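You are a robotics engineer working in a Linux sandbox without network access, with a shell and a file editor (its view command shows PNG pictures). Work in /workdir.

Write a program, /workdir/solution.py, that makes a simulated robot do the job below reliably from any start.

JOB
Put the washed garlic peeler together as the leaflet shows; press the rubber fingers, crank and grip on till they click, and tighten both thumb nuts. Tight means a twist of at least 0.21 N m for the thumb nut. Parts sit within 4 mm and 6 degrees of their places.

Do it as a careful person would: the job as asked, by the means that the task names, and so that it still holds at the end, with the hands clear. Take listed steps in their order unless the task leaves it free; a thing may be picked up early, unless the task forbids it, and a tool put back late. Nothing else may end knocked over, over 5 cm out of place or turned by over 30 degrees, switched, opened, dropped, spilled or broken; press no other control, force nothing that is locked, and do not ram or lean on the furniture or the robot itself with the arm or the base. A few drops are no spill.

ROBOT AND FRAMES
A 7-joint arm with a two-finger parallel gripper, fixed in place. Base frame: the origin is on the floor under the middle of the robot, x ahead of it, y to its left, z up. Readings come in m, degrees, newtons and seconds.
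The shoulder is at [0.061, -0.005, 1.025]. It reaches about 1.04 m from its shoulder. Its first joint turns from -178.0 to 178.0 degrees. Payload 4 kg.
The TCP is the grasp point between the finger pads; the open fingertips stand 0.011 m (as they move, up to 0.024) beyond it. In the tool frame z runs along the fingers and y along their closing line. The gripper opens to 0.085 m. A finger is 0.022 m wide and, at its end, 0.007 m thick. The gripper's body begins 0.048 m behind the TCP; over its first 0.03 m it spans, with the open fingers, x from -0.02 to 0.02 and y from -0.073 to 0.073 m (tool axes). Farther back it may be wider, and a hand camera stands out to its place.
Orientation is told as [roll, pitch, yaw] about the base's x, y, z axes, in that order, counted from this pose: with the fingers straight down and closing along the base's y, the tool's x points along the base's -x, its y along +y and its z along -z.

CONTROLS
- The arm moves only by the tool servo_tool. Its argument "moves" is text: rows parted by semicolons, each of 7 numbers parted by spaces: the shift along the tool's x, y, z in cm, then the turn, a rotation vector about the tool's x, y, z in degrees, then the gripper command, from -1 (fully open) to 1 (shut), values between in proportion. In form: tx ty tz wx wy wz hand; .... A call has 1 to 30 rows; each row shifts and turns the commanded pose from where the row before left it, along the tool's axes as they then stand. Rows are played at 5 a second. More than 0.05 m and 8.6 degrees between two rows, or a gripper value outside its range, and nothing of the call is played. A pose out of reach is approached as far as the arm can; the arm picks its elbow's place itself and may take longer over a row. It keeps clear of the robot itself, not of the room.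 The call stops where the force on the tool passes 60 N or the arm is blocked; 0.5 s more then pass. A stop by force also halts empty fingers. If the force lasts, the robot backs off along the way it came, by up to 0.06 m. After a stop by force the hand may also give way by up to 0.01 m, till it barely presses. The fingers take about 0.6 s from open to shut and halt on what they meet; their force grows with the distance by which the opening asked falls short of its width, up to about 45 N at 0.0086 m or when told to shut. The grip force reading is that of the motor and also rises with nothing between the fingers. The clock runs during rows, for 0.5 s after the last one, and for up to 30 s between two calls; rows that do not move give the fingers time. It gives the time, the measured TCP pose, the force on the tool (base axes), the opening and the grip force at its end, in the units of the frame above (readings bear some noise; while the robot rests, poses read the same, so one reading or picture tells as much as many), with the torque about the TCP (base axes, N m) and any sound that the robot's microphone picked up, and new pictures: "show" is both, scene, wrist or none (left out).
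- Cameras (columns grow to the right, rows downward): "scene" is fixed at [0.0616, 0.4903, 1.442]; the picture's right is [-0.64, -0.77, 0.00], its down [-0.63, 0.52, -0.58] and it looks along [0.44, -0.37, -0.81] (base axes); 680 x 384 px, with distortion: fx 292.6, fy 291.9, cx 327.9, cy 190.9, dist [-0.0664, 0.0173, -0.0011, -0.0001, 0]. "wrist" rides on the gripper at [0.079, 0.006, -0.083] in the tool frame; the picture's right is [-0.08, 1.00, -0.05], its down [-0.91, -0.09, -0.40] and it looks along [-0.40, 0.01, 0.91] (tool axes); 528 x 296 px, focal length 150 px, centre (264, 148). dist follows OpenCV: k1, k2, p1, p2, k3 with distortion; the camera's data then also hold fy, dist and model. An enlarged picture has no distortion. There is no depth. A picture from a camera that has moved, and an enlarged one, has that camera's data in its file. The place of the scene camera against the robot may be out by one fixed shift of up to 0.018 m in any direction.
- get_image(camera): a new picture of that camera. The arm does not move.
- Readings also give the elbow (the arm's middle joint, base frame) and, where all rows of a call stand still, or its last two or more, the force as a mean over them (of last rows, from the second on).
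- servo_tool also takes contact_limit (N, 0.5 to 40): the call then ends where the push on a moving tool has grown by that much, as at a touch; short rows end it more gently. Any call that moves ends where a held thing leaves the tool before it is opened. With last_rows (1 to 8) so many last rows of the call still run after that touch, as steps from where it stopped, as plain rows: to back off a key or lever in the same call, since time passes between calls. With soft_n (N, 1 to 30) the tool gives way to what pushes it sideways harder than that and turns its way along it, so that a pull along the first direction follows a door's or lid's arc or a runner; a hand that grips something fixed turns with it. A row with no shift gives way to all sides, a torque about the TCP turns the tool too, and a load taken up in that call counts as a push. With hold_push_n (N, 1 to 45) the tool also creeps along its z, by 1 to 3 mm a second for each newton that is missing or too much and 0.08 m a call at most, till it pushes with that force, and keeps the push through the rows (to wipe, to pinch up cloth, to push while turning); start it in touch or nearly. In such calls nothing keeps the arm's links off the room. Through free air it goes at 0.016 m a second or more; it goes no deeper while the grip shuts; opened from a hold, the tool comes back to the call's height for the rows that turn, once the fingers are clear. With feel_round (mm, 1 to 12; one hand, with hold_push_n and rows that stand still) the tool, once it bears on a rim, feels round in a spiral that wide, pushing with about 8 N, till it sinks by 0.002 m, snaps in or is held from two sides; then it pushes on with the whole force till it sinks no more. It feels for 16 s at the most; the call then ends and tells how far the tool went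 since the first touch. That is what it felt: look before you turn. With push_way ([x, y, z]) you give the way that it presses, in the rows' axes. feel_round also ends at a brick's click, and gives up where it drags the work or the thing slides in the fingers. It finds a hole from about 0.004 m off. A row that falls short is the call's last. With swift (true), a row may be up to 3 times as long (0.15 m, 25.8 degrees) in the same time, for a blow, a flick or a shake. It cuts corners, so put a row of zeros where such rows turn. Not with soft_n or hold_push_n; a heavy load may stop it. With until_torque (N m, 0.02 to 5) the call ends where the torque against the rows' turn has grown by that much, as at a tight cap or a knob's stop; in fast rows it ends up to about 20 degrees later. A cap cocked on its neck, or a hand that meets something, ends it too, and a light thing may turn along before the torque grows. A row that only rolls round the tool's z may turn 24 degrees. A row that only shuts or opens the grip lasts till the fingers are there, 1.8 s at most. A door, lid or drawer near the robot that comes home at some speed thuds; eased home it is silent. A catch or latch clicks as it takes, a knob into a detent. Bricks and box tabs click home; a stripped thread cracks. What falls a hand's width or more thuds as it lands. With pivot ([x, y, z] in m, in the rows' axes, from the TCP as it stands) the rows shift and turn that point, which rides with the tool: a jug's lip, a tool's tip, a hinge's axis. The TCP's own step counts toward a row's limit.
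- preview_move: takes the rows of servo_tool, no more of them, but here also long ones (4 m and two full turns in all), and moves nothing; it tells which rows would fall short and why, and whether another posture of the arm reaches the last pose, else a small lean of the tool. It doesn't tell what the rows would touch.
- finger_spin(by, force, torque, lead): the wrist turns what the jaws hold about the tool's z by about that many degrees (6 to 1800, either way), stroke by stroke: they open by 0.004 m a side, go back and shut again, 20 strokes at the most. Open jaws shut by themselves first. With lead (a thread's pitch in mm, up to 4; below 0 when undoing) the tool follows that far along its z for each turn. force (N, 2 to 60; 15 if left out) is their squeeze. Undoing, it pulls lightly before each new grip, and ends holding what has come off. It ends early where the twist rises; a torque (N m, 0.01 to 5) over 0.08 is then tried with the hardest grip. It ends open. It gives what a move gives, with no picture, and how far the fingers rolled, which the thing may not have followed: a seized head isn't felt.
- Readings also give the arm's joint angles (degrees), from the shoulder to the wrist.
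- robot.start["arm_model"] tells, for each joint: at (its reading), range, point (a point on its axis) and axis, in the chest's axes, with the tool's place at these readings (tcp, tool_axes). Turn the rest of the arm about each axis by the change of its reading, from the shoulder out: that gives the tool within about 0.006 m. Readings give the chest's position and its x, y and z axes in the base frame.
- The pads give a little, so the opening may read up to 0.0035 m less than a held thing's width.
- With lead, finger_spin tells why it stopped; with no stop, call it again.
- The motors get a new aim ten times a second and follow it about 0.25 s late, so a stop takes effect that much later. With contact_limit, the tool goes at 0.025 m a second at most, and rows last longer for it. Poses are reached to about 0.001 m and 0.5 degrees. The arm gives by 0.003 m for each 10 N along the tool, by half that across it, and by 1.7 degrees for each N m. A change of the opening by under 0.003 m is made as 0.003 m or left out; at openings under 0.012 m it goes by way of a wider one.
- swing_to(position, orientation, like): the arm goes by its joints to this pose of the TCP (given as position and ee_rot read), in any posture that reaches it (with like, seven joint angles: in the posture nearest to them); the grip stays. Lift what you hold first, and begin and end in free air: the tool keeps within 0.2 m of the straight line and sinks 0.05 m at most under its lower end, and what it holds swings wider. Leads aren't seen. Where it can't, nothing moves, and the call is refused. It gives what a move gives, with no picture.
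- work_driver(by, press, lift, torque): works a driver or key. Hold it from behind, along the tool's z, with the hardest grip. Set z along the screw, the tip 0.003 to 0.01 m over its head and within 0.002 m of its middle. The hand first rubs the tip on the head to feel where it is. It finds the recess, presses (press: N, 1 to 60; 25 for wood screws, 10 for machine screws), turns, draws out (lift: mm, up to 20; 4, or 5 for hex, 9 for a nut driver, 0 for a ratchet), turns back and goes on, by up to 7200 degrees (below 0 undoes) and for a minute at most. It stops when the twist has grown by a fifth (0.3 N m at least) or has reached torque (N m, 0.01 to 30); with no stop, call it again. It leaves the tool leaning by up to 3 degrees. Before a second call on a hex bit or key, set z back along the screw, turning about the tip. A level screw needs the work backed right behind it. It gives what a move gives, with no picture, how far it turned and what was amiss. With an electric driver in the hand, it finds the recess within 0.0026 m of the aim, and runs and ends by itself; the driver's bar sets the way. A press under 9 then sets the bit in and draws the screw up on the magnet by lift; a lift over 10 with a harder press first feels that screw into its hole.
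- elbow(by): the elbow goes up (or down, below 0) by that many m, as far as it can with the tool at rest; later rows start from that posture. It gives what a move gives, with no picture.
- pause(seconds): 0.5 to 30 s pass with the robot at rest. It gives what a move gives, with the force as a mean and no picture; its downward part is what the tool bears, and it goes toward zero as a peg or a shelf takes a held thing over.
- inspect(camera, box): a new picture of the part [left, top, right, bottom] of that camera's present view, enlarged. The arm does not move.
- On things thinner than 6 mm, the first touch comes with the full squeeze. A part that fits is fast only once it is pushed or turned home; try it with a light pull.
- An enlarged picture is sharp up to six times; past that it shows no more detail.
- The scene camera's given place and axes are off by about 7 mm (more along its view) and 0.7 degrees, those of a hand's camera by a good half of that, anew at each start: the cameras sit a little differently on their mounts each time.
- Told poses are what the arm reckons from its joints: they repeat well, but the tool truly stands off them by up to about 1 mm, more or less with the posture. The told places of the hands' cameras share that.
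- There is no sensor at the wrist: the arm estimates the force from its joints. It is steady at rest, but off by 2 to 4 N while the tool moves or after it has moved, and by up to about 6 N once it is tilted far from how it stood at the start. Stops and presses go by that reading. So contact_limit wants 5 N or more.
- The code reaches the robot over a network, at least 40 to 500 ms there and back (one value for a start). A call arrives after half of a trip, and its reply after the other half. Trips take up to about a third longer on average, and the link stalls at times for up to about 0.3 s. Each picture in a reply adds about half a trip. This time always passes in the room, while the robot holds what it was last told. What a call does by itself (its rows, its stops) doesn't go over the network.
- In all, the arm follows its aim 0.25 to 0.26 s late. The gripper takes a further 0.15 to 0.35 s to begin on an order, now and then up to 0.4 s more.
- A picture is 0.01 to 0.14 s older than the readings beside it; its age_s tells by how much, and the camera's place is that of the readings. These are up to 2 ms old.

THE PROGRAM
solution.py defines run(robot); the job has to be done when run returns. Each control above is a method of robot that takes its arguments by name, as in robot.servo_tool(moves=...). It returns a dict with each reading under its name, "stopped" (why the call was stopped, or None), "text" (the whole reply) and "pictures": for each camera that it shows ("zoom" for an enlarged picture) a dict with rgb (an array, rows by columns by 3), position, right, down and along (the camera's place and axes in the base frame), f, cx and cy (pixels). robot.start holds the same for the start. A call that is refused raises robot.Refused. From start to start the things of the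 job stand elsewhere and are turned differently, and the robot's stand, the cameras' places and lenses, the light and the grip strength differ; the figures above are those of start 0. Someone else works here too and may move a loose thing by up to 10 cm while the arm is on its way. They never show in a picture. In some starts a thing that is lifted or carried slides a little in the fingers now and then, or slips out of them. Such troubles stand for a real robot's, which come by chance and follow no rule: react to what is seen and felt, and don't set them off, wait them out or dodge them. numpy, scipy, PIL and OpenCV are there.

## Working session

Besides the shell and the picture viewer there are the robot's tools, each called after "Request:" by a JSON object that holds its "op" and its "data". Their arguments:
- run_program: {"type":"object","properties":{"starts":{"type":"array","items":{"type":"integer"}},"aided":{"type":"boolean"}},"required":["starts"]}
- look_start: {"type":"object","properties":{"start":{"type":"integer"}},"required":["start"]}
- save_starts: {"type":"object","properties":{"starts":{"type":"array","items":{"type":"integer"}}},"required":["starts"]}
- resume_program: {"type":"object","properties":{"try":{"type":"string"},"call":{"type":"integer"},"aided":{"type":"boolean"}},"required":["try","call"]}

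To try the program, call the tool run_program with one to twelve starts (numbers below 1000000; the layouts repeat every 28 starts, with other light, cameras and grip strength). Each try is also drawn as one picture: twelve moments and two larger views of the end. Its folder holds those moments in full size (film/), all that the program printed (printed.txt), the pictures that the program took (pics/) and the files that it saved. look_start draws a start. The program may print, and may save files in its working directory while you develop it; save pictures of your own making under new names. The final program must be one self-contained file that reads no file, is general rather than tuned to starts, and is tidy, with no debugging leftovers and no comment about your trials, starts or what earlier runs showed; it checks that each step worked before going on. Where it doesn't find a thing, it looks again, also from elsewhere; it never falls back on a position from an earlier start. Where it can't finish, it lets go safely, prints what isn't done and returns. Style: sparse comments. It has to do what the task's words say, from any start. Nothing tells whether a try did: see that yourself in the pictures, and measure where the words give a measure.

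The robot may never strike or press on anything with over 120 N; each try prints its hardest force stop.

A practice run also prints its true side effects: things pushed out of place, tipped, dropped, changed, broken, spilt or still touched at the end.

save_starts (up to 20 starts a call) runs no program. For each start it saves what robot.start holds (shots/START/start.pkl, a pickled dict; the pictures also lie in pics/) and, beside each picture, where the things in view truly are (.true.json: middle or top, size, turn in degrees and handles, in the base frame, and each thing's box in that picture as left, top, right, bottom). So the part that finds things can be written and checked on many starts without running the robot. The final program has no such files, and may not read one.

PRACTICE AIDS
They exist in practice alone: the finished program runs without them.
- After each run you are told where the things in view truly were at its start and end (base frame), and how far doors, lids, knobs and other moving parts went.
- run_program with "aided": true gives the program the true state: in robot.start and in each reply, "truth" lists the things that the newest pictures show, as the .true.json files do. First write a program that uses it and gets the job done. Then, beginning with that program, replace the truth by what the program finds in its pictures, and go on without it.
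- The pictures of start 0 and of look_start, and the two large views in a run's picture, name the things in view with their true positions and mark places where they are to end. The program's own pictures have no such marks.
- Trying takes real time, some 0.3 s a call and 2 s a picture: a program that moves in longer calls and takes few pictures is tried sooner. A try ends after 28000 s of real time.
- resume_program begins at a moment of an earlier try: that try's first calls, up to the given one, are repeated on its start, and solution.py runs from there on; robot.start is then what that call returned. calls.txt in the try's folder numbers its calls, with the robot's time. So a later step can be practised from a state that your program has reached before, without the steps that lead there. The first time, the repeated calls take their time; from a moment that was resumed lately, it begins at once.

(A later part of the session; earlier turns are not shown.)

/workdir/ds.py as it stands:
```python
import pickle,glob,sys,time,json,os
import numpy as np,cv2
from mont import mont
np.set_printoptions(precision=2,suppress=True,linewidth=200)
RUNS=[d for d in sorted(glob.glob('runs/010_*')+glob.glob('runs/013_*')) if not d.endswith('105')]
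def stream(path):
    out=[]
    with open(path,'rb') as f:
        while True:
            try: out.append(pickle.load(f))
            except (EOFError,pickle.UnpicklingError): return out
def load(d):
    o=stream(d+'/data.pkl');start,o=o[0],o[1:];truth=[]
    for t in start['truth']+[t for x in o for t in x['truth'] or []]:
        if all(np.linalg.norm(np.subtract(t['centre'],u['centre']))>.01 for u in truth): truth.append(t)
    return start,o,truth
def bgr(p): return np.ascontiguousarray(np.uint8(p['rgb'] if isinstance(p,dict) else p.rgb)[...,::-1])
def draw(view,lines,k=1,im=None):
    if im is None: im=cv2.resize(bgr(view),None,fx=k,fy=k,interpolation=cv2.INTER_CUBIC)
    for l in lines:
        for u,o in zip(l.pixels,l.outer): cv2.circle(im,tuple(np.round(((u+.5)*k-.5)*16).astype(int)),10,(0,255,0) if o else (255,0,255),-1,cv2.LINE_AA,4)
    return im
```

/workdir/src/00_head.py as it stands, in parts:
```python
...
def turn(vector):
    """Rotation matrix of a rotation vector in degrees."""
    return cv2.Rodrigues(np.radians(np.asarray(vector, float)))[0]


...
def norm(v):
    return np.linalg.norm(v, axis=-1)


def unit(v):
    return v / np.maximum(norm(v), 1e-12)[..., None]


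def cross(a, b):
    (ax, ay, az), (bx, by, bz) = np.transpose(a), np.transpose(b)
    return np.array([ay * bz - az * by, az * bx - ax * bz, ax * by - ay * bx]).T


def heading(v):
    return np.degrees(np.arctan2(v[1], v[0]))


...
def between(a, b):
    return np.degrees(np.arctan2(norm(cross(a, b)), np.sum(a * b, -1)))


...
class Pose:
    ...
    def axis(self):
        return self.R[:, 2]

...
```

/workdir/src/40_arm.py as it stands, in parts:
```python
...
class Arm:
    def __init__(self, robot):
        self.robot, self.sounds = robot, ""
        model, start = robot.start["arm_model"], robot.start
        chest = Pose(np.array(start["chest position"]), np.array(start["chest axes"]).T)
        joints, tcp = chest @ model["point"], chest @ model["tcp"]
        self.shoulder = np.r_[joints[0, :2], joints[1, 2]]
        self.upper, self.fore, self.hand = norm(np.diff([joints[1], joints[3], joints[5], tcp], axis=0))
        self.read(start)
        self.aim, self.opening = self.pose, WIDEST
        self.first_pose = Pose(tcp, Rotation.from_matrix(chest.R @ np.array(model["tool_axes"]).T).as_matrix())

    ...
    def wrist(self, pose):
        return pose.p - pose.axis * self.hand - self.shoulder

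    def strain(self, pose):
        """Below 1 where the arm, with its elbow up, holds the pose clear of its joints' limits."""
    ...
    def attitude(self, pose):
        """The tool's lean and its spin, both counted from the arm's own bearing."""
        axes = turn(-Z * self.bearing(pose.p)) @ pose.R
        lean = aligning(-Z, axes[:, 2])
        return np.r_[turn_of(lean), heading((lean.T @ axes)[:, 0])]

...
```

Request:
{"op": "run_program", "data": {"starts": [0,4,6,9]}}

```text
start 0: the program ran to its end; ended at 96 s after 346 calls; force stops 0; side effects: none; picture: runs/014_start0/film.png
truly, at the start (base frame, m): peeler base middle [0.507, 0.339, 0.793], turned -48.0 degrees; skin pan middle [0.455, 0.555, 0.748], turned -112.0 degrees; thrust collar middle [0.351, 0.449, 0.743], turned 113.0 degrees; rotor middle [0.311, 0.344, 0.789], turned -70.0 degrees; peeler drum middle [0.724, 0.243, 0.773], turned 131.0 degrees; peeler lid middle [0.63, 0.102, 0.749], turned 121.0 degrees; brass bush middle [0.686, 0.375, 0.745], turned -141.0 degrees; feed stopper middle [0.287, 0.621, 0.749], turned -111.0 degrees; rubber finger middle [0.787, -0.025, 0.744], turned 142.0 degrees; rubber finger middle [0.172, 0.44, 0.744], turned 137.0 degrees; rubber finger middle [0.175, 0.562, 0.744], turned -106.0 degrees; rubber finger middle [0.226, 0.483, 0.744], turned -146.0 degrees; rubber finger middle [0.312, 0.771, 0.744], turned 57.0 degrees; rubber finger middle [0.646, 0.425, 0.744], turned 24.0 degrees; thumb nut middle [0.339, 0.211, 0.744], turned -86.0 degrees; thumb nut middle [0.274, 0.706, 0.744], turned 137.0 degrees
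truly, at the end (base frame, m): peeler base middle [0.507, 0.339, 0.793], turned -48.0 degrees; skin pan middle [0.455, 0.555, 0.748], turned -112.0 degrees; thrust collar middle [0.351, 0.449, 0.743], turned 113.0 degrees; rotor middle [0.311, 0.344, 0.789], turned -70.0 degrees; peeler drum middle [0.724, 0.243, 0.773], turned 131.0 degrees; peeler lid middle [0.63, 0.102, 0.749], turned 121.0 degrees; brass bush middle [0.686, 0.375, 0.745], turned -141.0 degrees; feed stopper middle [0.287, 0.621, 0.749], turned -111.0 degrees; rubber finger middle [0.787, -0.025, 0.744], turned 142.0 degrees; rubber finger middle [0.172, 0.44, 0.744], turned 137.0 degrees; rubber finger middle [0.175, 0.562, 0.744], turned -106.0 degrees; rubber finger middle [0.226, 0.483, 0.744], turned -146.0 degrees; rubber finger middle [0.312, 0.771, 0.744], turned 57.0 degrees; rubber finger middle [0.646, 0.425, 0.744], turned 24.0 degrees; thumb nut middle [0.339, 0.211, 0.744], turned -86.0 degrees; thumb nut middle [0.274, 0.706, 0.744], turned 137.0 degrees

start 4: the program ran to its end; ended at 53 s after 324 calls; force stops 0; side effects: none; picture: runs/014_start4/film.png
truly, at the start (base frame, m): peeler base middle [0.535, -0.072, 0.79], turned -173.0 degrees; skin pan middle [0.38, -0.556, 0.745], turned 109.0 degrees; thrust collar middle [0.438, 0.235, 0.74], turned 93.0 degrees; rotor middle [0.419, 0.086, 0.786], turned 20.0 degrees; peeler drum middle [0.329, -0.164, 0.77], turned 18.0 degrees; peeler lid middle [0.77, 0.149, 0.746], turned -108.0 degrees; brass bush middle [0.318, 0.111, 0.743], turned -114.0 degrees; feed stopper middle [0.553, 0.094, 0.746], turned 36.0 degrees; rubber finger middle [0.619, -0.182, 0.742], turned 169.0 degrees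; rubber finger middle [0.369, -0.072, 0.742], turned 159.0 degrees; rubber finger middle [0.62, -0.51, 0.742], turned 150.0 degrees; rubber finger middle [0.439, -0.336, 0.742], turned -51.0 degrees; rubber finger middle [0.333, -0.007, 0.742], turned -13.0 degrees; rubber finger middle [0.29, -0.052, 0.742], turned -16.0 degrees; thumb nut middle [0.663, 0.049, 0.741], turned -46.0 degrees; thumb nut middle [0.292, 0.069, 0.741], turned 161.0 degrees
truly, at the end (base frame, m): peeler base middle [0.535, -0.072, 0.79], turned -173.0 degrees; skin pan middle [0.38, -0.556, 0.745], turned 109.0 degrees; thrust collar middle [0.438, 0.235, 0.74], turned 93.0 degrees; rotor middle [0.419, 0.086, 0.786], turned 20.0 degrees; peeler drum middle [0.329, -0.164, 0.77], turned 18.0 degrees; peeler lid middle [0.77, 0.149, 0.746], turned -108.0 degrees; brass bush middle [0.318, 0.111, 0.743], turned -114.0 degrees; feed stopper middle [0.553, 0.094, 0.746], turned 36.0 degrees; rubber finger middle [0.619, -0.182, 0.742], turned 169.0 degrees; rubber finger middle [0.369, -0.072, 0.742], turned 159.0 degrees; rubber finger middle [0.62, -0.51, 0.742], turned 150.0 degrees; rubber finger middle [0.439, -0.336, 0.742], turned -51.0 degrees; rubber finger middle [0.333, -0.007, 0.742], turned -13.0 degrees; rubber finger middle [0.29, -0.052, 0.742], turned -16.0 degrees; thumb nut middle [0.663, 0.049, 0.741], turned -46.0 degrees; thumb nut middle [0.292, 0.069, 0.741], turned 161.0 degrees

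start 6: the program ran to its end; ended at 37 s after 346 calls; force stops 0; side effects: none; picture: runs/014_start6/film.png
truly, at the start (base frame, m): peeler base middle [0.441, -0.114, 0.799], turned -87.0 degrees; skin pan middle [0.347, -0.368, 0.755], turned 70.0 degrees; thrust collar middle [0.341, -0.231, 0.75], turned -125.0 degrees; rotor middle [0.349, 0.086, 0.795], turned 103.0 degrees; peeler drum middle [0.563, -0.307, 0.78], turned -68.0 degrees; peeler lid middle [0.522, 0.172, 0.756], turned -2.0 degrees; brass bush middle [0.34, -0.031, 0.752], turned 67.0 degrees; feed stopper middle [0.586, -0.026, 0.756], turned 113.0 degrees; rubber finger middle [0.667, 0.169, 0.752], turned -65.0 degrees; rubber finger middle [0.551, -0.553, 0.752], turned -58.0 degrees; rubber finger middle [0.294, 0.197, 0.752], turned 173.0 degrees; rubber finger middle [0.682, -0.158, 0.752], turned 16.0 degrees; rubber finger middle [0.341, 0.19, 0.752], turned 173.0 degrees; rubber finger middle [0.317, -0.145, 0.752], turned 174.0 degrees; thumb nut middle [0.439, 0.081, 0.751], turned 45.0 degrees; thumb nut middle [0.452, 0.345, 0.751], turned 27.0 degrees
truly, at the end (base frame, m): peeler base middle [0.441, -0.114, 0.799], turned -87.0 degrees; skin pan middle [0.347, -0.368, 0.755], turned 70.0 degrees; thrust collar middle [0.341, -0.231, 0.75], turned -125.0 degrees; rotor middle [0.349, 0.086, 0.795], turned 103.0 degrees; peeler drum middle [0.563, -0.307, 0.78], turned -68.0 degrees; peeler lid middle [0.522, 0.172, 0.756], turned -2.0 degrees; brass bush middle [0.34, -0.031, 0.752], turned 67.0 degrees; feed stopper middle [0.586, -0.026, 0.756], turned 113.0 degrees; rubber finger middle [0.667, 0.169, 0.752], turned -65.0 degrees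; rubber finger middle [0.551, -0.553, 0.752], turned -58.0 degrees; rubber finger middle [0.294, 0.197, 0.752], turned 173.0 degrees; rubber finger middle [0.682, -0.158, 0.752], turned 16.0 degrees; rubber finger middle [0.341, 0.19, 0.752], turned 173.0 degrees; rubber finger middle [0.317, -0.145, 0.752], turned 174.0 degrees; thumb nut middle [0.439, 0.081, 0.751], turned 45.0 degrees; thumb nut middle [0.452, 0.345, 0.751], turned 27.0 degrees

start 9: the program ran to its end; ended at 40 s after 357 calls; force stops 0; side effects: none; picture: runs/014_start9/film.png
truly, at the start (base frame, m): peeler base middle [0.389, 0.356, 0.792], turned -55.0 degrees; skin pan middle [0.483, 0.128, 0.749], turned -51.0 degrees; thrust collar middle [0.181, 0.408, 0.744], turned 35.0 degrees; rotor middle [0.076, 0.559, 0.788], turned 21.0 degrees; peeler drum middle [0.63, 0.269, 0.773], turned 59.0 degrees; peeler lid middle [0.239, 0.536, 0.75], turned -28.0 degrees; brass bush middle [0.514, 0.272, 0.747], turned -103.0 degrees; feed stopper middle [0.554, 0.356, 0.75], turned 88.0 degrees; rubber finger middle [0.213, 0.649, 0.746], turned 6.0 degrees; rubber finger middle [0.206, 0.28, 0.746], turned -109.0 degrees; rubber finger middle [0.124, 0.666, 0.746], turned 127.0 degrees; rubber finger middle [0.395, 0.626, 0.746], turned -173.0 degrees; rubber finger middle [0.761, 0.292, 0.746], turned -146.0 degrees; rubber finger middle [0.299, 0.649, 0.746], turned -43.0 degrees; thumb nut middle [0.441, 0.489, 0.745], turned 51.0 degrees; thumb nut middle [0.154, 0.459, 0.745], turned 56.0 degrees
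truly, at the end (base frame, m): peeler base middle [0.389, 0.356, 0.792], turned -55.0 degrees; skin pan middle [0.483, 0.128, 0.749], turned -51.0 degrees; thrust collar middle [0.181, 0.408, 0.744], turned 35.0 degrees; rotor middle [0.076, 0.559, 0.788], turned 21.0 degrees; peeler drum middle [0.63, 0.269, 0.773], turned 59.0 degrees; peeler lid middle [0.239, 0.536, 0.75], turned -28.0 degrees; brass bush middle [0.514, 0.272, 0.747], turned -103.0 degrees; feed stopper middle [0.554, 0.356, 0.75], turned 88.0 degrees; rubber finger middle [0.213, 0.649, 0.746], turned 6.0 degrees; rubber finger middle [0.206, 0.28, 0.746], turned -109.0 degrees; rubber finger middle [0.124, 0.666, 0.746], turned 127.0 degrees; rubber finger middle [0.395, 0.626, 0.746], turned -173.0 degrees; rubber finger middle [0.761, 0.292, 0.746], turned -146.0 degrees; rubber finger middle [0.299, 0.649, 0.746], turned -43.0 degrees; thumb nut middle [0.441, 0.489, 0.745], turned 51.0 degrees; thumb nut middle [0.154, 0.459, 0.745], turned 56.0 degrees
```

```bash
cd /workdir && cat > t_prev.py <<'EOF'
from t_cal2 import *
import re,collections
rows=[];C=collections.Counter()
for d in glob.glob('runs/014_*'):
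    st,out=pickle.load(open(d+'/prev.pkl','rb'))
    class R: start=st
    a=Arm(R)
    for r,pitch,yaw,h,p,Rm,text in out:
        q=Pose(p,Rm);w=a.wrist(q);span=norm(w);side=unit(cross(Z,w))
        corner=np.degrees(np.arccos(np.clip((span**2+a.fore**2-a.upper**2)/(2*span*a.fore),-1,1)));fa=turn(side*corner)@unit(w)
        rows.append((r,pitch,yaw,h,span,norm(w[:2]),between(fa,q.axis),abs(heading([q.axis@cross(side,fa),q.axis@side])),a.attitude(q)[3],a.strain(q),'would fall short' in text))
        C[re.sub(r'[-\d.]+(, [-\d.]+)*','#',text)[:330]]+=1
print(st['arm_model']['range'],a.upper+a.fore)
for t,n in C.most_common(8): print(n,repr(t))
A=np.array(rows);bad=A[:,-1]>0
print('strain<1',(A[:,9]<1).sum(),'of which bad',(bad&(A[:,9]<1)).sum(),'strain>=1',(A[:,9]>=1).sum(),'bad',(bad&(A[:,9]>=1)).sum())
np.set_printoptions(precision=3);print(A[bad&(A[:,9]<1)][:25])
im=np.full((520,1500,3),255,np.uint8)
for x in A:
    c=(0,0,255) if x[-1] else (0,160,0)
    if .27<x[4]<.72 and x[5]>.18: cv2.circle(im,(int(x[7]*2.7),int(x[6]*3)),2,c,-1)
    if x[6]<110 and x[7]<110: cv2.circle(im,(int(500+x[4]*620),int(x[6]*3)),2,c,-1)
    if .27<x[4]<.72 and x[5]>.18 and x[6]<115: cv2.circle(im,(int(1000+x[7]*2.7),int(abs(x[8])*2.8)),2,c,-1)
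for y in range(0,180,20): cv2.putText(im,str(y),(0,y*3),0,.4,0);cv2.putText(im,str(y),(int(y*2.7),515),0,.4,0)
cv2.imwrite('v/m.png',im)
s=A[(A[:,4]>.71)&(A[:,6]<110)];s=s[s[:,4].argsort()];print([(round(float(x[4]),4),int(x[-1])) for x in s])
EOF
python t_prev.py
```

```text
[[-175.0, 175.0], [-126.0, 126.0], [-175.0, 175.0], [2.0, 145.0], [-175.0, 175.0], [-117.0, 117.0], [-175.0, 175.0]] 0.7351594001918584
1235 'every row is in reach'
103 'would fall short: row # (row #: joint # at its end (# is at the shoulder); short by # m and # degrees; no clear posture reaches the last pose from here; it does with the tool turned by [#] degrees about the base axes)'
21 'would fall short: row # (row #: joint # at its end (# is at the shoulder); short by # m and # degrees; another posture of the arm reaches the last pose)'
5 'would fall short: row # (row #: joint # at its end (# is at the shoulder); short by # m and # degrees; no clear posture reaches the last pose from here)'
3 "would fall short: row # (row #: the arm would meet the robot's body; short by # m and # degrees; another posture of the arm reaches the last pose)"
strain<1 1052 of which bad 14 strain>=1 315 bad 118
[[   0.476   45.    -159.816    0.025    0.687    0.686  106.37    10.171 -159.816    0.632    1.   ]
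 [   0.408   60.    -159.646    0.025    0.674    0.666  112.768   11.55  -159.646    0.987    1.   ]
 [   0.479   45.     160.581    0.025    0.69     0.689  107.325    9.854  160.581    0.685    1.   ]
 [   0.468  -45.       5.683    0.025    0.687    0.686  107.375    2.868    5.683    0.687    1.   ]
 [   0.396   60.     -43.064    0.025    0.29     0.271   63.201  104.689  -43.064    0.867    1.   ]
 [   0.429   60.     146.916    0.025    0.678    0.67   111.926   19.057  146.916    0.94     1.   ]
 [   0.346   60.     -47.031    0.025    0.275    0.255   59.777   96.169  -47.031    0.816    1.   ]
 [   0.381   60.     165.242    0.025    0.652    0.643  108.164    7.894  165.242    0.731    1.   ]
 [   0.491  -45.      17.421    0.025    0.704    0.703  111.473    9.144   17.421    0.915    1.   ]
 [   0.467  -45.      18.547    0.025    0.679    0.678  104.503    9.205   18.547    0.528    1.   ]
 [   0.447   45.    -173.207    0.025    0.666    0.665  102.358    3.301 -173.207    0.409    1.   ]
 [   0.479   45.     157.343    0.025    0.687    0.686  106.079   11.412  157.343    0.615    1.   ]
 [   0.39    60.     157.018    0.025    0.653    0.645  107.902   12.4    157.018    0.717    1.   ]
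 [   0.509  -45.     -38.51     0.025    0.695    0.694  105.389   19.575  -38.51     0.577    1.   ]]
[(0.7112, 0), (0.7115, 0), (0.7115, 0), (0.712, 0), (0.7125, 0), (0.7133, 0), (0.7136, 0), (0.7136, 0), (0.7149, 0), (0.7153, 0), (0.7163, 0), (0.717, 0), (0.7171, 0), (0.7173, 0), (0.7178, 0), (0.7179, 0), (0.718, 0), (0.7184, 0), (0.7185, 0), (0.7198, 0), (0.7201, 0), (0.7202, 0), (0.7205, 0), (0.7206, 0), (0.7212, 0), (0.7212, 0), (0.7212, 0), (0.7215, 0), (0.7221, 0), (0.7221, 0), (0.7225, 0), (0.7233, 0), (0.7233, 0), (0.7241, 0), (0.7245, 0), (0.7246, 0), (0.7249, 0), (0.7251, 0), (0.7251, 0), (0.7254, 0), (0.726, 0), (0.7269, 0), (0.7276, 0), (0.728, 0), (0.7308, 0), (0.7319, 0), (0.7329, 0), (0.7332, 0), (0.7345, 0), (0.7353, 0), (0.7361, 0), (0.7367, 0), (0.7373, 0), (0.7376, 0), (0.7384, 0), (0.7384, 0), (0.7385, 0), (0.739, 0), (0.7404, 0), (0.7406, 0), (0.7409, 0), (0.7412, 0), (0.7428, 0), (0.7437, 0), (0.7439, 0), (0.7441, 0), (0.7456, 0), (0.7463, 0), (0.7464, 1), (0.7467, 0), (0.7477, 1), (0.748, 0), (0.7482, 0), (0.7483, 0), (0.7486, 0), (0.7498, 0), (0.7499, 1)]
```

View /workdir/v/m.png

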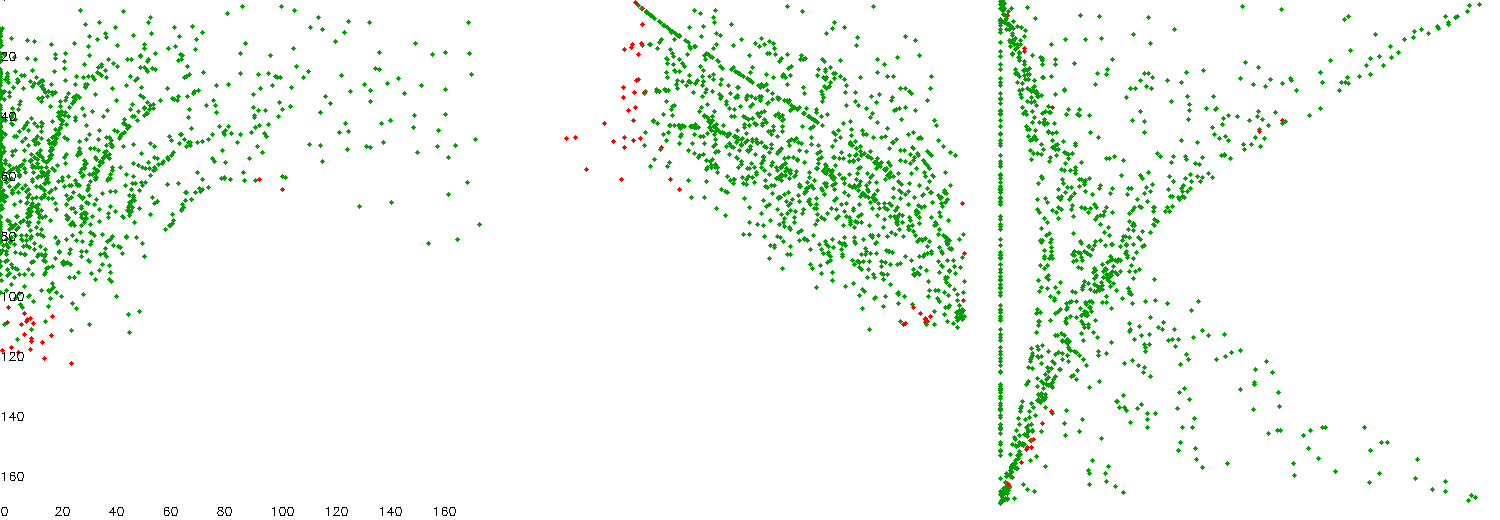

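```bash
cd /workdir && wc -l src/* && cat build.sh devtail.py
```

```text
  104 src/00_head.py
  117 src/10_solids.py
  120 src/20_parts.py
  206 src/30_view.py
  153 src/40_arm.py
  139 src/50_eyes.py
  164 src/55_find.py
  158 src/60_bench.py
  127 src/70_plan.py
  346 src/80_job.py
 1634 total
#!/bin/sh
# ./build.sh [final]
cd /workdir; cat src/[0-9]*.py > solution.py; [ "$1" = final ] || cat devtail.py >> solution.py
python -m py_compile solution.py && mkdir -p hist && cp solution.py hist/$(date +%d_%H%M%S).py


# ---- development only
import sys as _sys, pickle as _pickle, time as _time, traceback as _tb
np.set_printoptions(precision=1, suppress=True, linewidth=220)
_S = dict(t=0, n=0, pic=0, log=None, hook=None)
def _log(*a): print('%4d %6.1f p%03d' % (_S['n'], _S['t'], _S['pic']), *a, file=_S['log'], flush=True)
def _d(a, b): return '%s %s' % ((a.p - b.p) / MM, turn_of(a.R @ b.R.T))
def _th(t): return '%s%s tilt%.0f s%.2f' % (t.kind.name, (t.middle / MM).round().astype(int), t.pose.tilt, t.score)
class _Rec:
    def __init__(s, robot):
        s.r, s.start, s.Refused, s.f = robot, robot.start, robot.Refused, open('rec.pkl', 'wb'); _pickle.dump(robot.start, s.f)
    def __getattr__(s, name):
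        def call(**k):
            try: r = getattr(s.r, name)(**k)
            except s.Refused as e:
                _pickle.dump((name, k, str(e)), s.f); _log('REFUSED', name, str(e)[:200]); raise
            q = dict(r); q['pictures'] = {c: dict(p, rgb=cv2.imencode('.png', p['rgb'])[1]) for c, p in (r.get('pictures') or {}).items()}
            _pickle.dump((name, k, q), s.f); s.f.flush(); _note(name, k, r)
            return r
        return call
def _note(name, k, r):
    _S['t'] = r.get('time', _S['t']); _S['n'] += 1; _S['pic'] += bool(r.get('pictures'))
    if r.get('stopped') or r.get('heard') or 'out of reach' in r['text'] or name in ('finger_spin', 'swing_to') or 'feel_round' in k:
        _log('   >', name, {a: b for a, b in k.items() if a not in ('moves', 'push_way')}, 'z%.1f' % (r['position'][2] / MM), 'F', r['force'], 'w%.1f' % (r['grip_width'] / MM),
             ' | '.join(l[:170] for l in r['text'].split('\n') if not l.startswith(('time', 'position', 'ee_rot', 'force', 'mean force', 'wrist_t', 'grip_w', 'grasp_f', 'joint angles', 'elbow', 'chest', 'truth'))))
_W = {
    'calibrate': lambda L, r: 'E %s %s base %s %.1f scale %.4f q %.2f' % (r[0].p / MM, turn_of(r[0].R), r[1].p / MM, r[1].yaw, r[2] / MM, r[3]),
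    'Bench.take_stock': lambda L, r: ', '.join(_th(t) for t in L['self'].loose + L['self'].boards) + ' MISSING %s' % [k.name for k in L['self'].missing()],
    'Finder.candidates': lambda L, r: len(L['kinds']) < 6 and ', '.join(_th(t) for t in r[:5]),
    'Bench.examine': lambda L, r: _th(L['thing']),
    'Bench.search': lambda L, r: 'missing %s' % [k.name for k in L['self'].missing()],
    'Planner.grasp': lambda L, r: r and 'cost %.1f att %s w%.0f r%.2f' % (L['best'], L['self'].arm.attitude(r.tool).round(), r.width / MM, norm((r.tool.p - L['self'].arm.shoulder)[:2])),
    'Job.fetch': lambda L, r: '%s moved %s yaw %.1f, tool err %s width %.1f/%.1f j %s' % (L['name'], (L['thing'].middle - L['before'].middle) / MM, L['motion'].yaw, _d(L['arm'].pose.moved(-Z * .02), L['tool']), L['arm'].width / MM, L['grasp'].width / MM, np.round(L['arm'].joints).astype(int)),
    'Job.check_hold': lambda L, r: '%s change %s score %.2f w %.1f' % (L['name'], _d(L['bench'].held.pose, _S['held'].pose), L['thing'].score, L['arm'].width / MM),
    'Job.set_down': lambda L, r: '%s att %s err %s' % (_th(r), L['arm'].attitude(L['tool']).round(), np.round(L['arm'].joints).astype(int)),
    'Job.sight': lambda L, r: '%s shift %s moved %s yaw %.1f score %.2f' % (L['seat'].parent, L['shift'][:2] / MM, (L['motion'] @ L['entry'] - L['entry']) / MM, L['motion'].yaw, L['score']),
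    'Job.lower': lambda L, r: L['self'].bench.held and 'err %s F %s' % (_d(L['self'].arm.pose, L['tool']), L['self'].arm.force),
    'Job.insert': lambda L, r: '%s short %.1f att %s cpu %.0f ======' % (L['seat'].name, L['short'] / MM, L['arm'].attitude(L['tool']).round(), _time.process_time()),
    'Job.confirm': lambda L, r: '%s score %.2f' % (_d(L['found'].pose, L['thing'].pose), L['score']),
    'Job.press': lambda L, r: '%s way %.0f now %s F %s' % (r, L['way'] / MM, _d(L['arm'].pose, L['start']), L['arm'].force),
    'Job.measure_nut': lambda L, r: 'gap %.2f nut %s tilt %.1f lid dz %.1f' % (r / MM, L['bench'].built[0].pose.inv @ L['nut'].pose.p / L['bench'].scale, L['found'].pose.tilt, (L['lid'].pose.p[2] - L['bench'].part('lid').pose.p[2]) / MM),
}
def _watch():
    M = _sys.monitoring; M.use_tool_id(3, 'dev'); names = {}
    for n in _W:
        c = eval(n).__code__; names[c] = n; M.set_local_events(3, c, M.events.PY_RETURN | M.events.PY_START)
    def start(c, o):
        if names[c] == 'Job.check_hold': _S['held'] = _sys._getframe(1).f_locals['self'].bench.held
    def ret(c, o, r):
        L = _sys._getframe(1).f_locals
        try:
            s = _W[names[c]](L, r)
            if s: _log(names[c].split('.')[-1], s)
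        except Exception as e: _log(names[c], 'log error', repr(e))
        if _S['hook']: _S['hook'](names[c], L, r)
    M.register_callback(3, M.events.PY_RETURN, ret); M.register_callback(3, M.events.PY_START, start)
    def init(s, m): Exception.__init__(s, m); _log('TROUBLE', m); _S['hook'] and _S['hook']('Trouble', _sys._getframe(1).f_locals, m)
    Trouble.__init__ = init
_run = run
def run(robot):
    _S['log'] = open('log.txt', 'w'); _watch()
    try: _run(_Rec(robot))
    except Exception: _log(_tb.format_exc()); print(_tb.format_exc()[-600:])
    _log('END')
```

```bash
cd /workdir && cat src/00_head.py src/10_solids.py src/20_parts.py
```

```text
"""Puts the garlic peeler together with a wrist camera and a two-finger gripper."""
from copy import copy
from dataclasses import dataclass, replace
from functools import cache
from itertools import product

import cv2
import numpy as np
from scipy import ndimage
from scipy.spatial import cKDTree
from scipy.spatial.transform import Rotation

X, Y, Z = np.eye(3)
MM = 1e-3


class Trouble(Exception):
    """A step didn't go as it should."""


def turn(vector):
    """Rotation matrix of a rotation vector in degrees."""
    return cv2.Rodrigues(np.radians(np.asarray(vector, float)))[0]


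def turn_of(matrix):
    return Rotation.from_matrix(matrix).as_rotvec(degrees=True)


def norm(v):
    return np.linalg.norm(v, axis=-1)


def unit(v):
    return v / np.maximum(norm(v), 1e-12)[..., None]


def cross(a, b):
    (ax, ay, az), (bx, by, bz) = np.transpose(a), np.transpose(b)
    return np.array([ay * bz - az * by, az * bx - ax * bz, ax * by - ay * bx]).T


def heading(v):
    return np.degrees(np.arctan2(v[1], v[0]))


def level(angle):
    a = np.radians(angle)
    return np.stack([np.cos(a), np.sin(a), np.zeros_like(a)], -1)


def wrap(angle, period=360):
    return (angle + period / 2) % period - period / 2


def between(a, b):
    return np.degrees(np.arctan2(norm(cross(a, b)), np.sum(a * b, -1)))


def aligning(a, b):
    """The shortest rotation that takes direction a to direction b."""
    axis = cross(a, b)
    return turn(unit(axis if norm(axis) > 1e-9 else cross(a, [0.6, 0.8, 0.1])) * between(a, b))


@dataclass(frozen=True, eq=False)
class Pose:
    p: np.ndarray
    R: np.ndarray

    def __matmul__(self, other):
        if isinstance(other, Pose):
            return Pose(self.p + self.R @ other.p, self.R @ other.R)
        return np.asarray(other) @ self.R.T + self.p

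    @property
    def inv(self):
        return Pose(-self.R.T @ self.p, self.R.T)

    @property
    def axis(self):
        return self.R[:, 2]

    @property
    def yaw(self):
        return heading(self.R[:, 0])

    @property
    def tilt(self):
        return between(self.axis, Z)

    def moved(self, by):
        return Pose(self.p + by, self.R)


def upright(p, yaw=0.0):
    return Pose(np.asarray(p, float), turn(Z * yaw))


def about(point, yaw):
    """The motion that turns things round the vertical through a point."""
    return upright(point, yaw) @ upright(-point)


# ---------------------------------------------------------------- solids

class Lathe:
    """A solid of revolution; its (radius, height) profile runs anticlockwise."""

    def __init__(self, profile, at=(0, 0), scale=1.0):
        self.profile = np.array(profile, float) * scale
        self.at = np.array([*at, 0.0]) * scale
        self.a, self.b = self.profile, np.roll(self.profile, -1, 0)
        along = unit(self.b - self.a)
        self.normals = np.c_[along[:, 1], -along[:, 0]]

    def edges(self, eye, step):
        """Yields points, tangents, outward normals, and whether the surface turns away there."""
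        eye = eye - self.at
        for k, ((r, h), (r2, h2)) in enumerate(zip(self.a, self.b)):
            before, after = self.normals[k - 1], self.normals[k]
            if r > 0:
                out = level(np.linspace(0, 360, max(16, int(6.3 * r / step)), endpoint=False))
                points = out * r + Z * h
                faces = [np.sum((out * n[0] + Z * n[1]) * (eye - points), 1) > 0 for n in (before, after)]
                rim = faces[0] ^ faces[1]
                keep = rim | (faces[0] & (before @ after < 0.5))
                mean = unit(before + after)
                yield ((points + self.at)[keep], cross(Z, out)[keep],
                       (out * mean[0] + Z * mean[1])[keep], rim[keep])
            if max(r, r2) > 0 and abs(after[0]) > 0.05:
                cos = (r + (h - eye[2]) * after[1] / after[0]) / max(norm(eye[:2]), 1e-9)
                count = max(1, round(np.hypot(r2 - r, h2 - h) * norm(unit(eye)[:2]) / step))
                t = (np.arange(count)[:, None] + 0.5) / count
                for side in (-1, 1) if abs(cos) < 1 else ():
                    out = level(heading(eye) + side * np.degrees(np.arccos(cos)))
                    slant = out * (r2 - r) + Z * (h2 - h)
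                    yield (self.at + out * r + Z * h + t * slant, np.tile(unit(slant), (count, 1)),
                           np.tile(out * after[0] + Z * after[1], (count, 1)), np.ones(count, bool))

    def crossings(self, points, ways):
        """Whether each line meets the solid ahead of its point, and behind it."""
        p, d = (points - self.at)[:, None], ways[:, None]
        (r, h), (dr, dh) = self.a.T, (self.b - self.a).T
        u, v = r * dh + dr * (p[..., 2] - h), dr * d[..., 2]
        a = dh ** 2 * np.sum(d[..., :2] ** 2, -1) - v ** 2
        b = dh ** 2 * np.sum(d[..., :2] * p[..., :2], -1) - u * v
        c = dh ** 2 * np.sum(p[..., :2] ** 2, -1) - u ** 2
        with np.errstate(all="ignore"):
            root = np.sqrt(np.where(dh == 0, 0, b * b - a * c))
            t = np.stack([-b - root, -b + root]) / a
            radius = np.hypot(p[..., 0] + t * d[..., 0], p[..., 1] + t * d[..., 1])
            share = np.where(dh == 0, (radius - r) / dr, (p[..., 2] + t * d[..., 2] - h) / dh)
        hit = (share >= 0) & (share <= 1)
        return (hit & (t > 0)).any((0, 2)), (hit & (t < 0)).any((0, 2))

    def surface(self, step):
        rings = [ring for a, b in zip(self.a, self.b) for ring in spread(a, b, step)]
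        return self.at + np.concatenate(
            [level(np.linspace(0, 360, 4 * int(1.6 * r / step) + 4, endpoint=False)) * r + Z * h for r, h in rings])


class Prism:
    """A convex outline, anticlockwise, drawn out from one height to another."""

    def __init__(self, outline, low, high, holes=(), scale=1.0):
        self.a = np.c_[np.array(outline, float), np.zeros(len(outline))] * scale
        self.low, self.high = low * scale, high * scale
        self.holes = np.array(holes, float).reshape(-1, 3) * scale
        sides = np.roll(self.a, -1, 0) - self.a
        self.along, self.marks = unit(sides), np.r_[0, np.cumsum(norm(sides))]
        self.normals = cross(self.along, Z)

    def edges(self, eye, step):
        run = np.arange(step / 2, self.marks[-1], step)
        k = np.searchsorted(self.marks, run) - 1
        outline = self.a[k] + self.along[k] * (run - self.marks[k])[:, None]
        facing = np.sum(self.normals * (eye - self.a), 1) > 0
        for h, sign in (self.low, -1), (self.high, 1):
            cap = (eye[2] - h) * sign > 0
            keep = facing[k] | cap
            yield ((outline + Z * h)[keep], self.along[k][keep],
                   unit(self.normals[k] + Z * sign)[keep], (facing[k] ^ cap)[keep])
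        heights = np.arange(self.low + step / 2, self.high, step)[:, None]
        for i in np.flatnonzero(facing ^ np.roll(facing, 1)):
            same = np.ones_like(heights)
            yield (self.a[i] + Z * heights, same * Z,
                   same * unit(self.normals[i] + self.normals[i - 1]), same[:, 0] > 0)
        for x, y, r in self.holes:
            out = level(np.linspace(0, 360, max(16, int(6.3 * r / step)), endpoint=False))
            yield out * r + [x, y, self.high], cross(Z, out), unit(Z - out), np.zeros(len(out), bool)

    def crossings(self, points, ways):
        normals = np.r_[self.normals, [Z, -Z]]
        offsets = np.r_[np.sum(self.normals * self.a, 1), self.high, -self.low]
        slope = ways @ normals.T + 1e-12
        t = (offsets - points @ normals.T) / slope
        enter, leave = np.where(slope < 0, t, -np.inf).max(1), np.where(slope > 0, t, np.inf).min(1)
        return (enter < leave) & (leave > 0), (enter < leave) & (enter < 0)

    def surface(self, step):
        outline = np.concatenate([spread(a, b, step) for a, b in zip(self.a, np.roll(self.a, -1, 0))])
        face = grid(outline.min(0), outline.max(0), step).reshape(-1, 3)
        face = np.r_[outline, face[np.all(face @ self.normals.T < np.sum(self.normals * self.a, 1), 1)]]
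        return np.concatenate([face + Z * self.high, *(outline + z for z in spread(Z * self.low, Z * self.high, step))])


def rectangle(x0, x1, y0, y1):
    return [(x0, y0), (x1, y0), (x1, y1), (x0, y1)]


def spread(a, b, step):
    return np.linspace(a, b, int(np.linalg.norm(b - a) / step) + 1, endpoint=False)


def grid(low, high, step, z=0.0):
    x, y = np.meshgrid(np.arange(low[0], high[0], step), np.arange(low[1], high[1], step))
    return np.dstack([x, y, np.full_like(x, z)])



# ---------------------------------------------------------------- the parts

# Colours are logarithms: brightness, red over green, blue over yellow; then how far each may stray.
WOOD = (4.55, 0.26, -0.56), (0.6, 0.07, 0.2)
GREEN = (4.3, -0.4, -0.03), (0.5, 0.2, 0.25)
STEEL = (4.8, 0.06, -0.11), (0.8, 0.08, 0.15)
CREAM = (5.1, 0.07, -0.15), (0.4, 0.08, 0.15)
PAPER = (4.9, 0.07, -0.12), (0.6, 0.1, 0.15)
YELLOW = (4.65, 0.25, -1.2), (0.45, 0.12, 0.35)
BRASS = (4.25, 0.28, -1.05), (0.55, 0.13, 0.35)
RED = (4.2, 1.1, -0.7), (0.5, 0.35, 0.5)
BLUE = (4.25, -0.6, 0.77), (0.55, 0.35, 0.4)
BLACK = (3.8, 0.07, -0.1), (0.4, 0.1, 0.18)
BROWN = (4.0, 0.48, -0.5), (0.35, 0.14, 0.22)

# Measures in mm of a full-size peeler.
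PLATE, PLATE_EDGE = rectangle(-99.6, 99.6, -69.65, 69.65), 12.4
RODS = [(84, 0), (-84, 0)]
PEGS = [tuple(level(a)[:2] * 38) for a in range(0, 360, 60)]
TUBE, CRANK_PIN = (0, -40), (58, 0)


@dataclass(eq=False)
class Kind:
    """A sort of part. The jaws span `width` at `handle`, which is also as low as the pads may go."""
    name: str
    colour: tuple
    solids: list
    handle: np.ndarray = None
    width: float = 0
    count: int = 1
    period: int = 0
    tips: tuple = (0,)
    clear: bool = False

    def __post_init__(self):
        self.points = np.concatenate([s.surface(4 * MM) for s in self.solids])
        low, high = self.points.min(0), self.points.max(0)
        self.middle, self.height = (low + high) / 2, high[2]
        self.radius = norm((self.points - self.middle)[:, :2]).max()

    def resting(self, R):
        """Its pose when it rests on the level in this attitude, with its middle over the origin."""
        return Pose(-np.r_[(R @ self.middle)[:2], (self.points @ R[2]).min()], R)


def make_kinds(scale):
    def lathe(*profile, at=(0, 0)):
        return Lathe(profile, at, scale)

    def pin(r, low, high, taper, at=(0, 0)):
        return lathe((0, low), (r, low), (r, high - 1.8), (r - taper, high), (0, high), at=at)

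    def at(height, place=(0, 0)):
        return np.array([*place, height]) * scale

    circle = level(np.arange(0, 360, 7.5))[:, :2]
    ears = cv2.convexHull(np.float32(np.r_[circle * 66, circle * 14 + RODS[0], circle * 14 + RODS[1]]))[:, 0]
    small = (0, 90, 180)
    kinds = [
        Kind("base", GREEN, [Prism(PLATE, 0, PLATE_EDGE, scale=scale), pin(4, 14, 62, 1.25),
                             *(pin(4, 14, 115.3, 1, rod) for rod in RODS)], period=180),
        Kind("pan", STEEL, [lathe((4.55, 0), (66.5, 0), (66.5, 22), (64.3, 22), (64.3, 3), (9, 3), (9, 12), (4.55, 12))],
             at(4.7), 18 * scale),
        Kind("collar", YELLOW, [lathe((4.55, 0), (11, 0), (11, 12), (5.5, 12), (4.55, 11))],
             at(2.2), 22 * scale, tips=(0, 90)),
        Kind("rotor", CREAM, [lathe((0, 0), (56, 0), (56, 4), (11, 4), (11, 40), (8.5, 43), (6, 43), (6, 95.7),
                                    (3.8, 95.7), (3.8, 104.8), (2.6, 106.7), (0, 106.7)),
                              *(pin(3.5, 4, 13, 0.7, peg) for peg in PEGS)], at(55), 12 * scale, period=60),
        Kind("finger", BLUE, [lathe((0, 10), (3.5, 10), (3.5, 1), (4.8, 0), (7.9, 0), (7.9, 11.4), (7.45, 13), (7.45, 26.6), (5, 30), (0, 30))],
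             at(9), 16 * scale, count=6, tips=(90, 0)),
        Kind("drum", STEEL, [lathe((59, 0), (62.2, 0), (62.2, 75), (59, 75))], at(61, (0, 60.6)), 3.2 * scale, clear=True),
        Kind("lid", CREAM, [Prism(ears, 0, 6, [(0, 0, 9.3), *((*rod, 4.65) for rod in RODS)], scale),
                            lathe((13.8, 6), (17.75, 6), (17.75, 24), (13.8, 24), at=TUBE)],
             at(8, TUBE), 35.5 * scale, period=360),
        Kind("bush", BRASS, [lathe((6.6, 0), (8.5, 0), (8.5, 6), (13, 6), (13, 17), (6.6, 17))],
             at(8), 26 * scale, tips=small),
        Kind("stopper", RED, [lathe((0, 0), (12.5, 0), (13.5, 1.5), (13.5, 11.7), (17, 11.7), (17, 22), (15, 24), (0, 24))],
             at(13.5), 34 * scale, tips=small),
        Kind("nut", BLACK, [lathe((4.25, 0), (8, 0), (8, 3), (13.65, 3), (13.65, 14), (4.25, 14))],
             at(4), 27.8 * scale, count=2, tips=small),
        Kind("crank", STEEL, [lathe((0, 0), (11, 0), (11, 18.2), (9, 20), (0, 20)),
                              Prism(rectangle(0, 58, -6.8, 6.8), 0, 5.7, scale=scale),
                              lathe((0, 0), (11, 0), (11, 6.4), (0, 6.4), at=CRANK_PIN), pin(3.75, 6.4, 17.2, 1, CRANK_PIN)],
             at(7), 22 * scale, period=360),
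        Kind("grip", BROWN, [lathe((0, 0), (9, 0), (9, 11.5), (13, 18.3), (13, 30), (8, 35), (0, 35))],
             at(14), 26 * scale, tips=(90, 0, 180)),
    ]
    return {kind.name: kind for kind in kinds}


def leaflet_kind(width):
    return Kind("leaflet", PAPER, [Prism(rectangle(-width / 2, width / 2, 0, 0.715 * width), -2 * MM, 0)])


@dataclass(eq=False)
class Thing:
    kind: Kind
    pose: Pose
    score: float = 0

    @property
    def middle(self):
        return self.pose @ self.kind.middle

    @property
    def points(self):
        return self.pose @ self.kind.points

    @property
    def lying(self):
        return 45 < self.pose.tilt < 135

    def carried(self, motion):
        return replace(self, pose=motion @ self.pose)

    def turned(self, angle):
        return self.carried(about(self.middle, angle))
```

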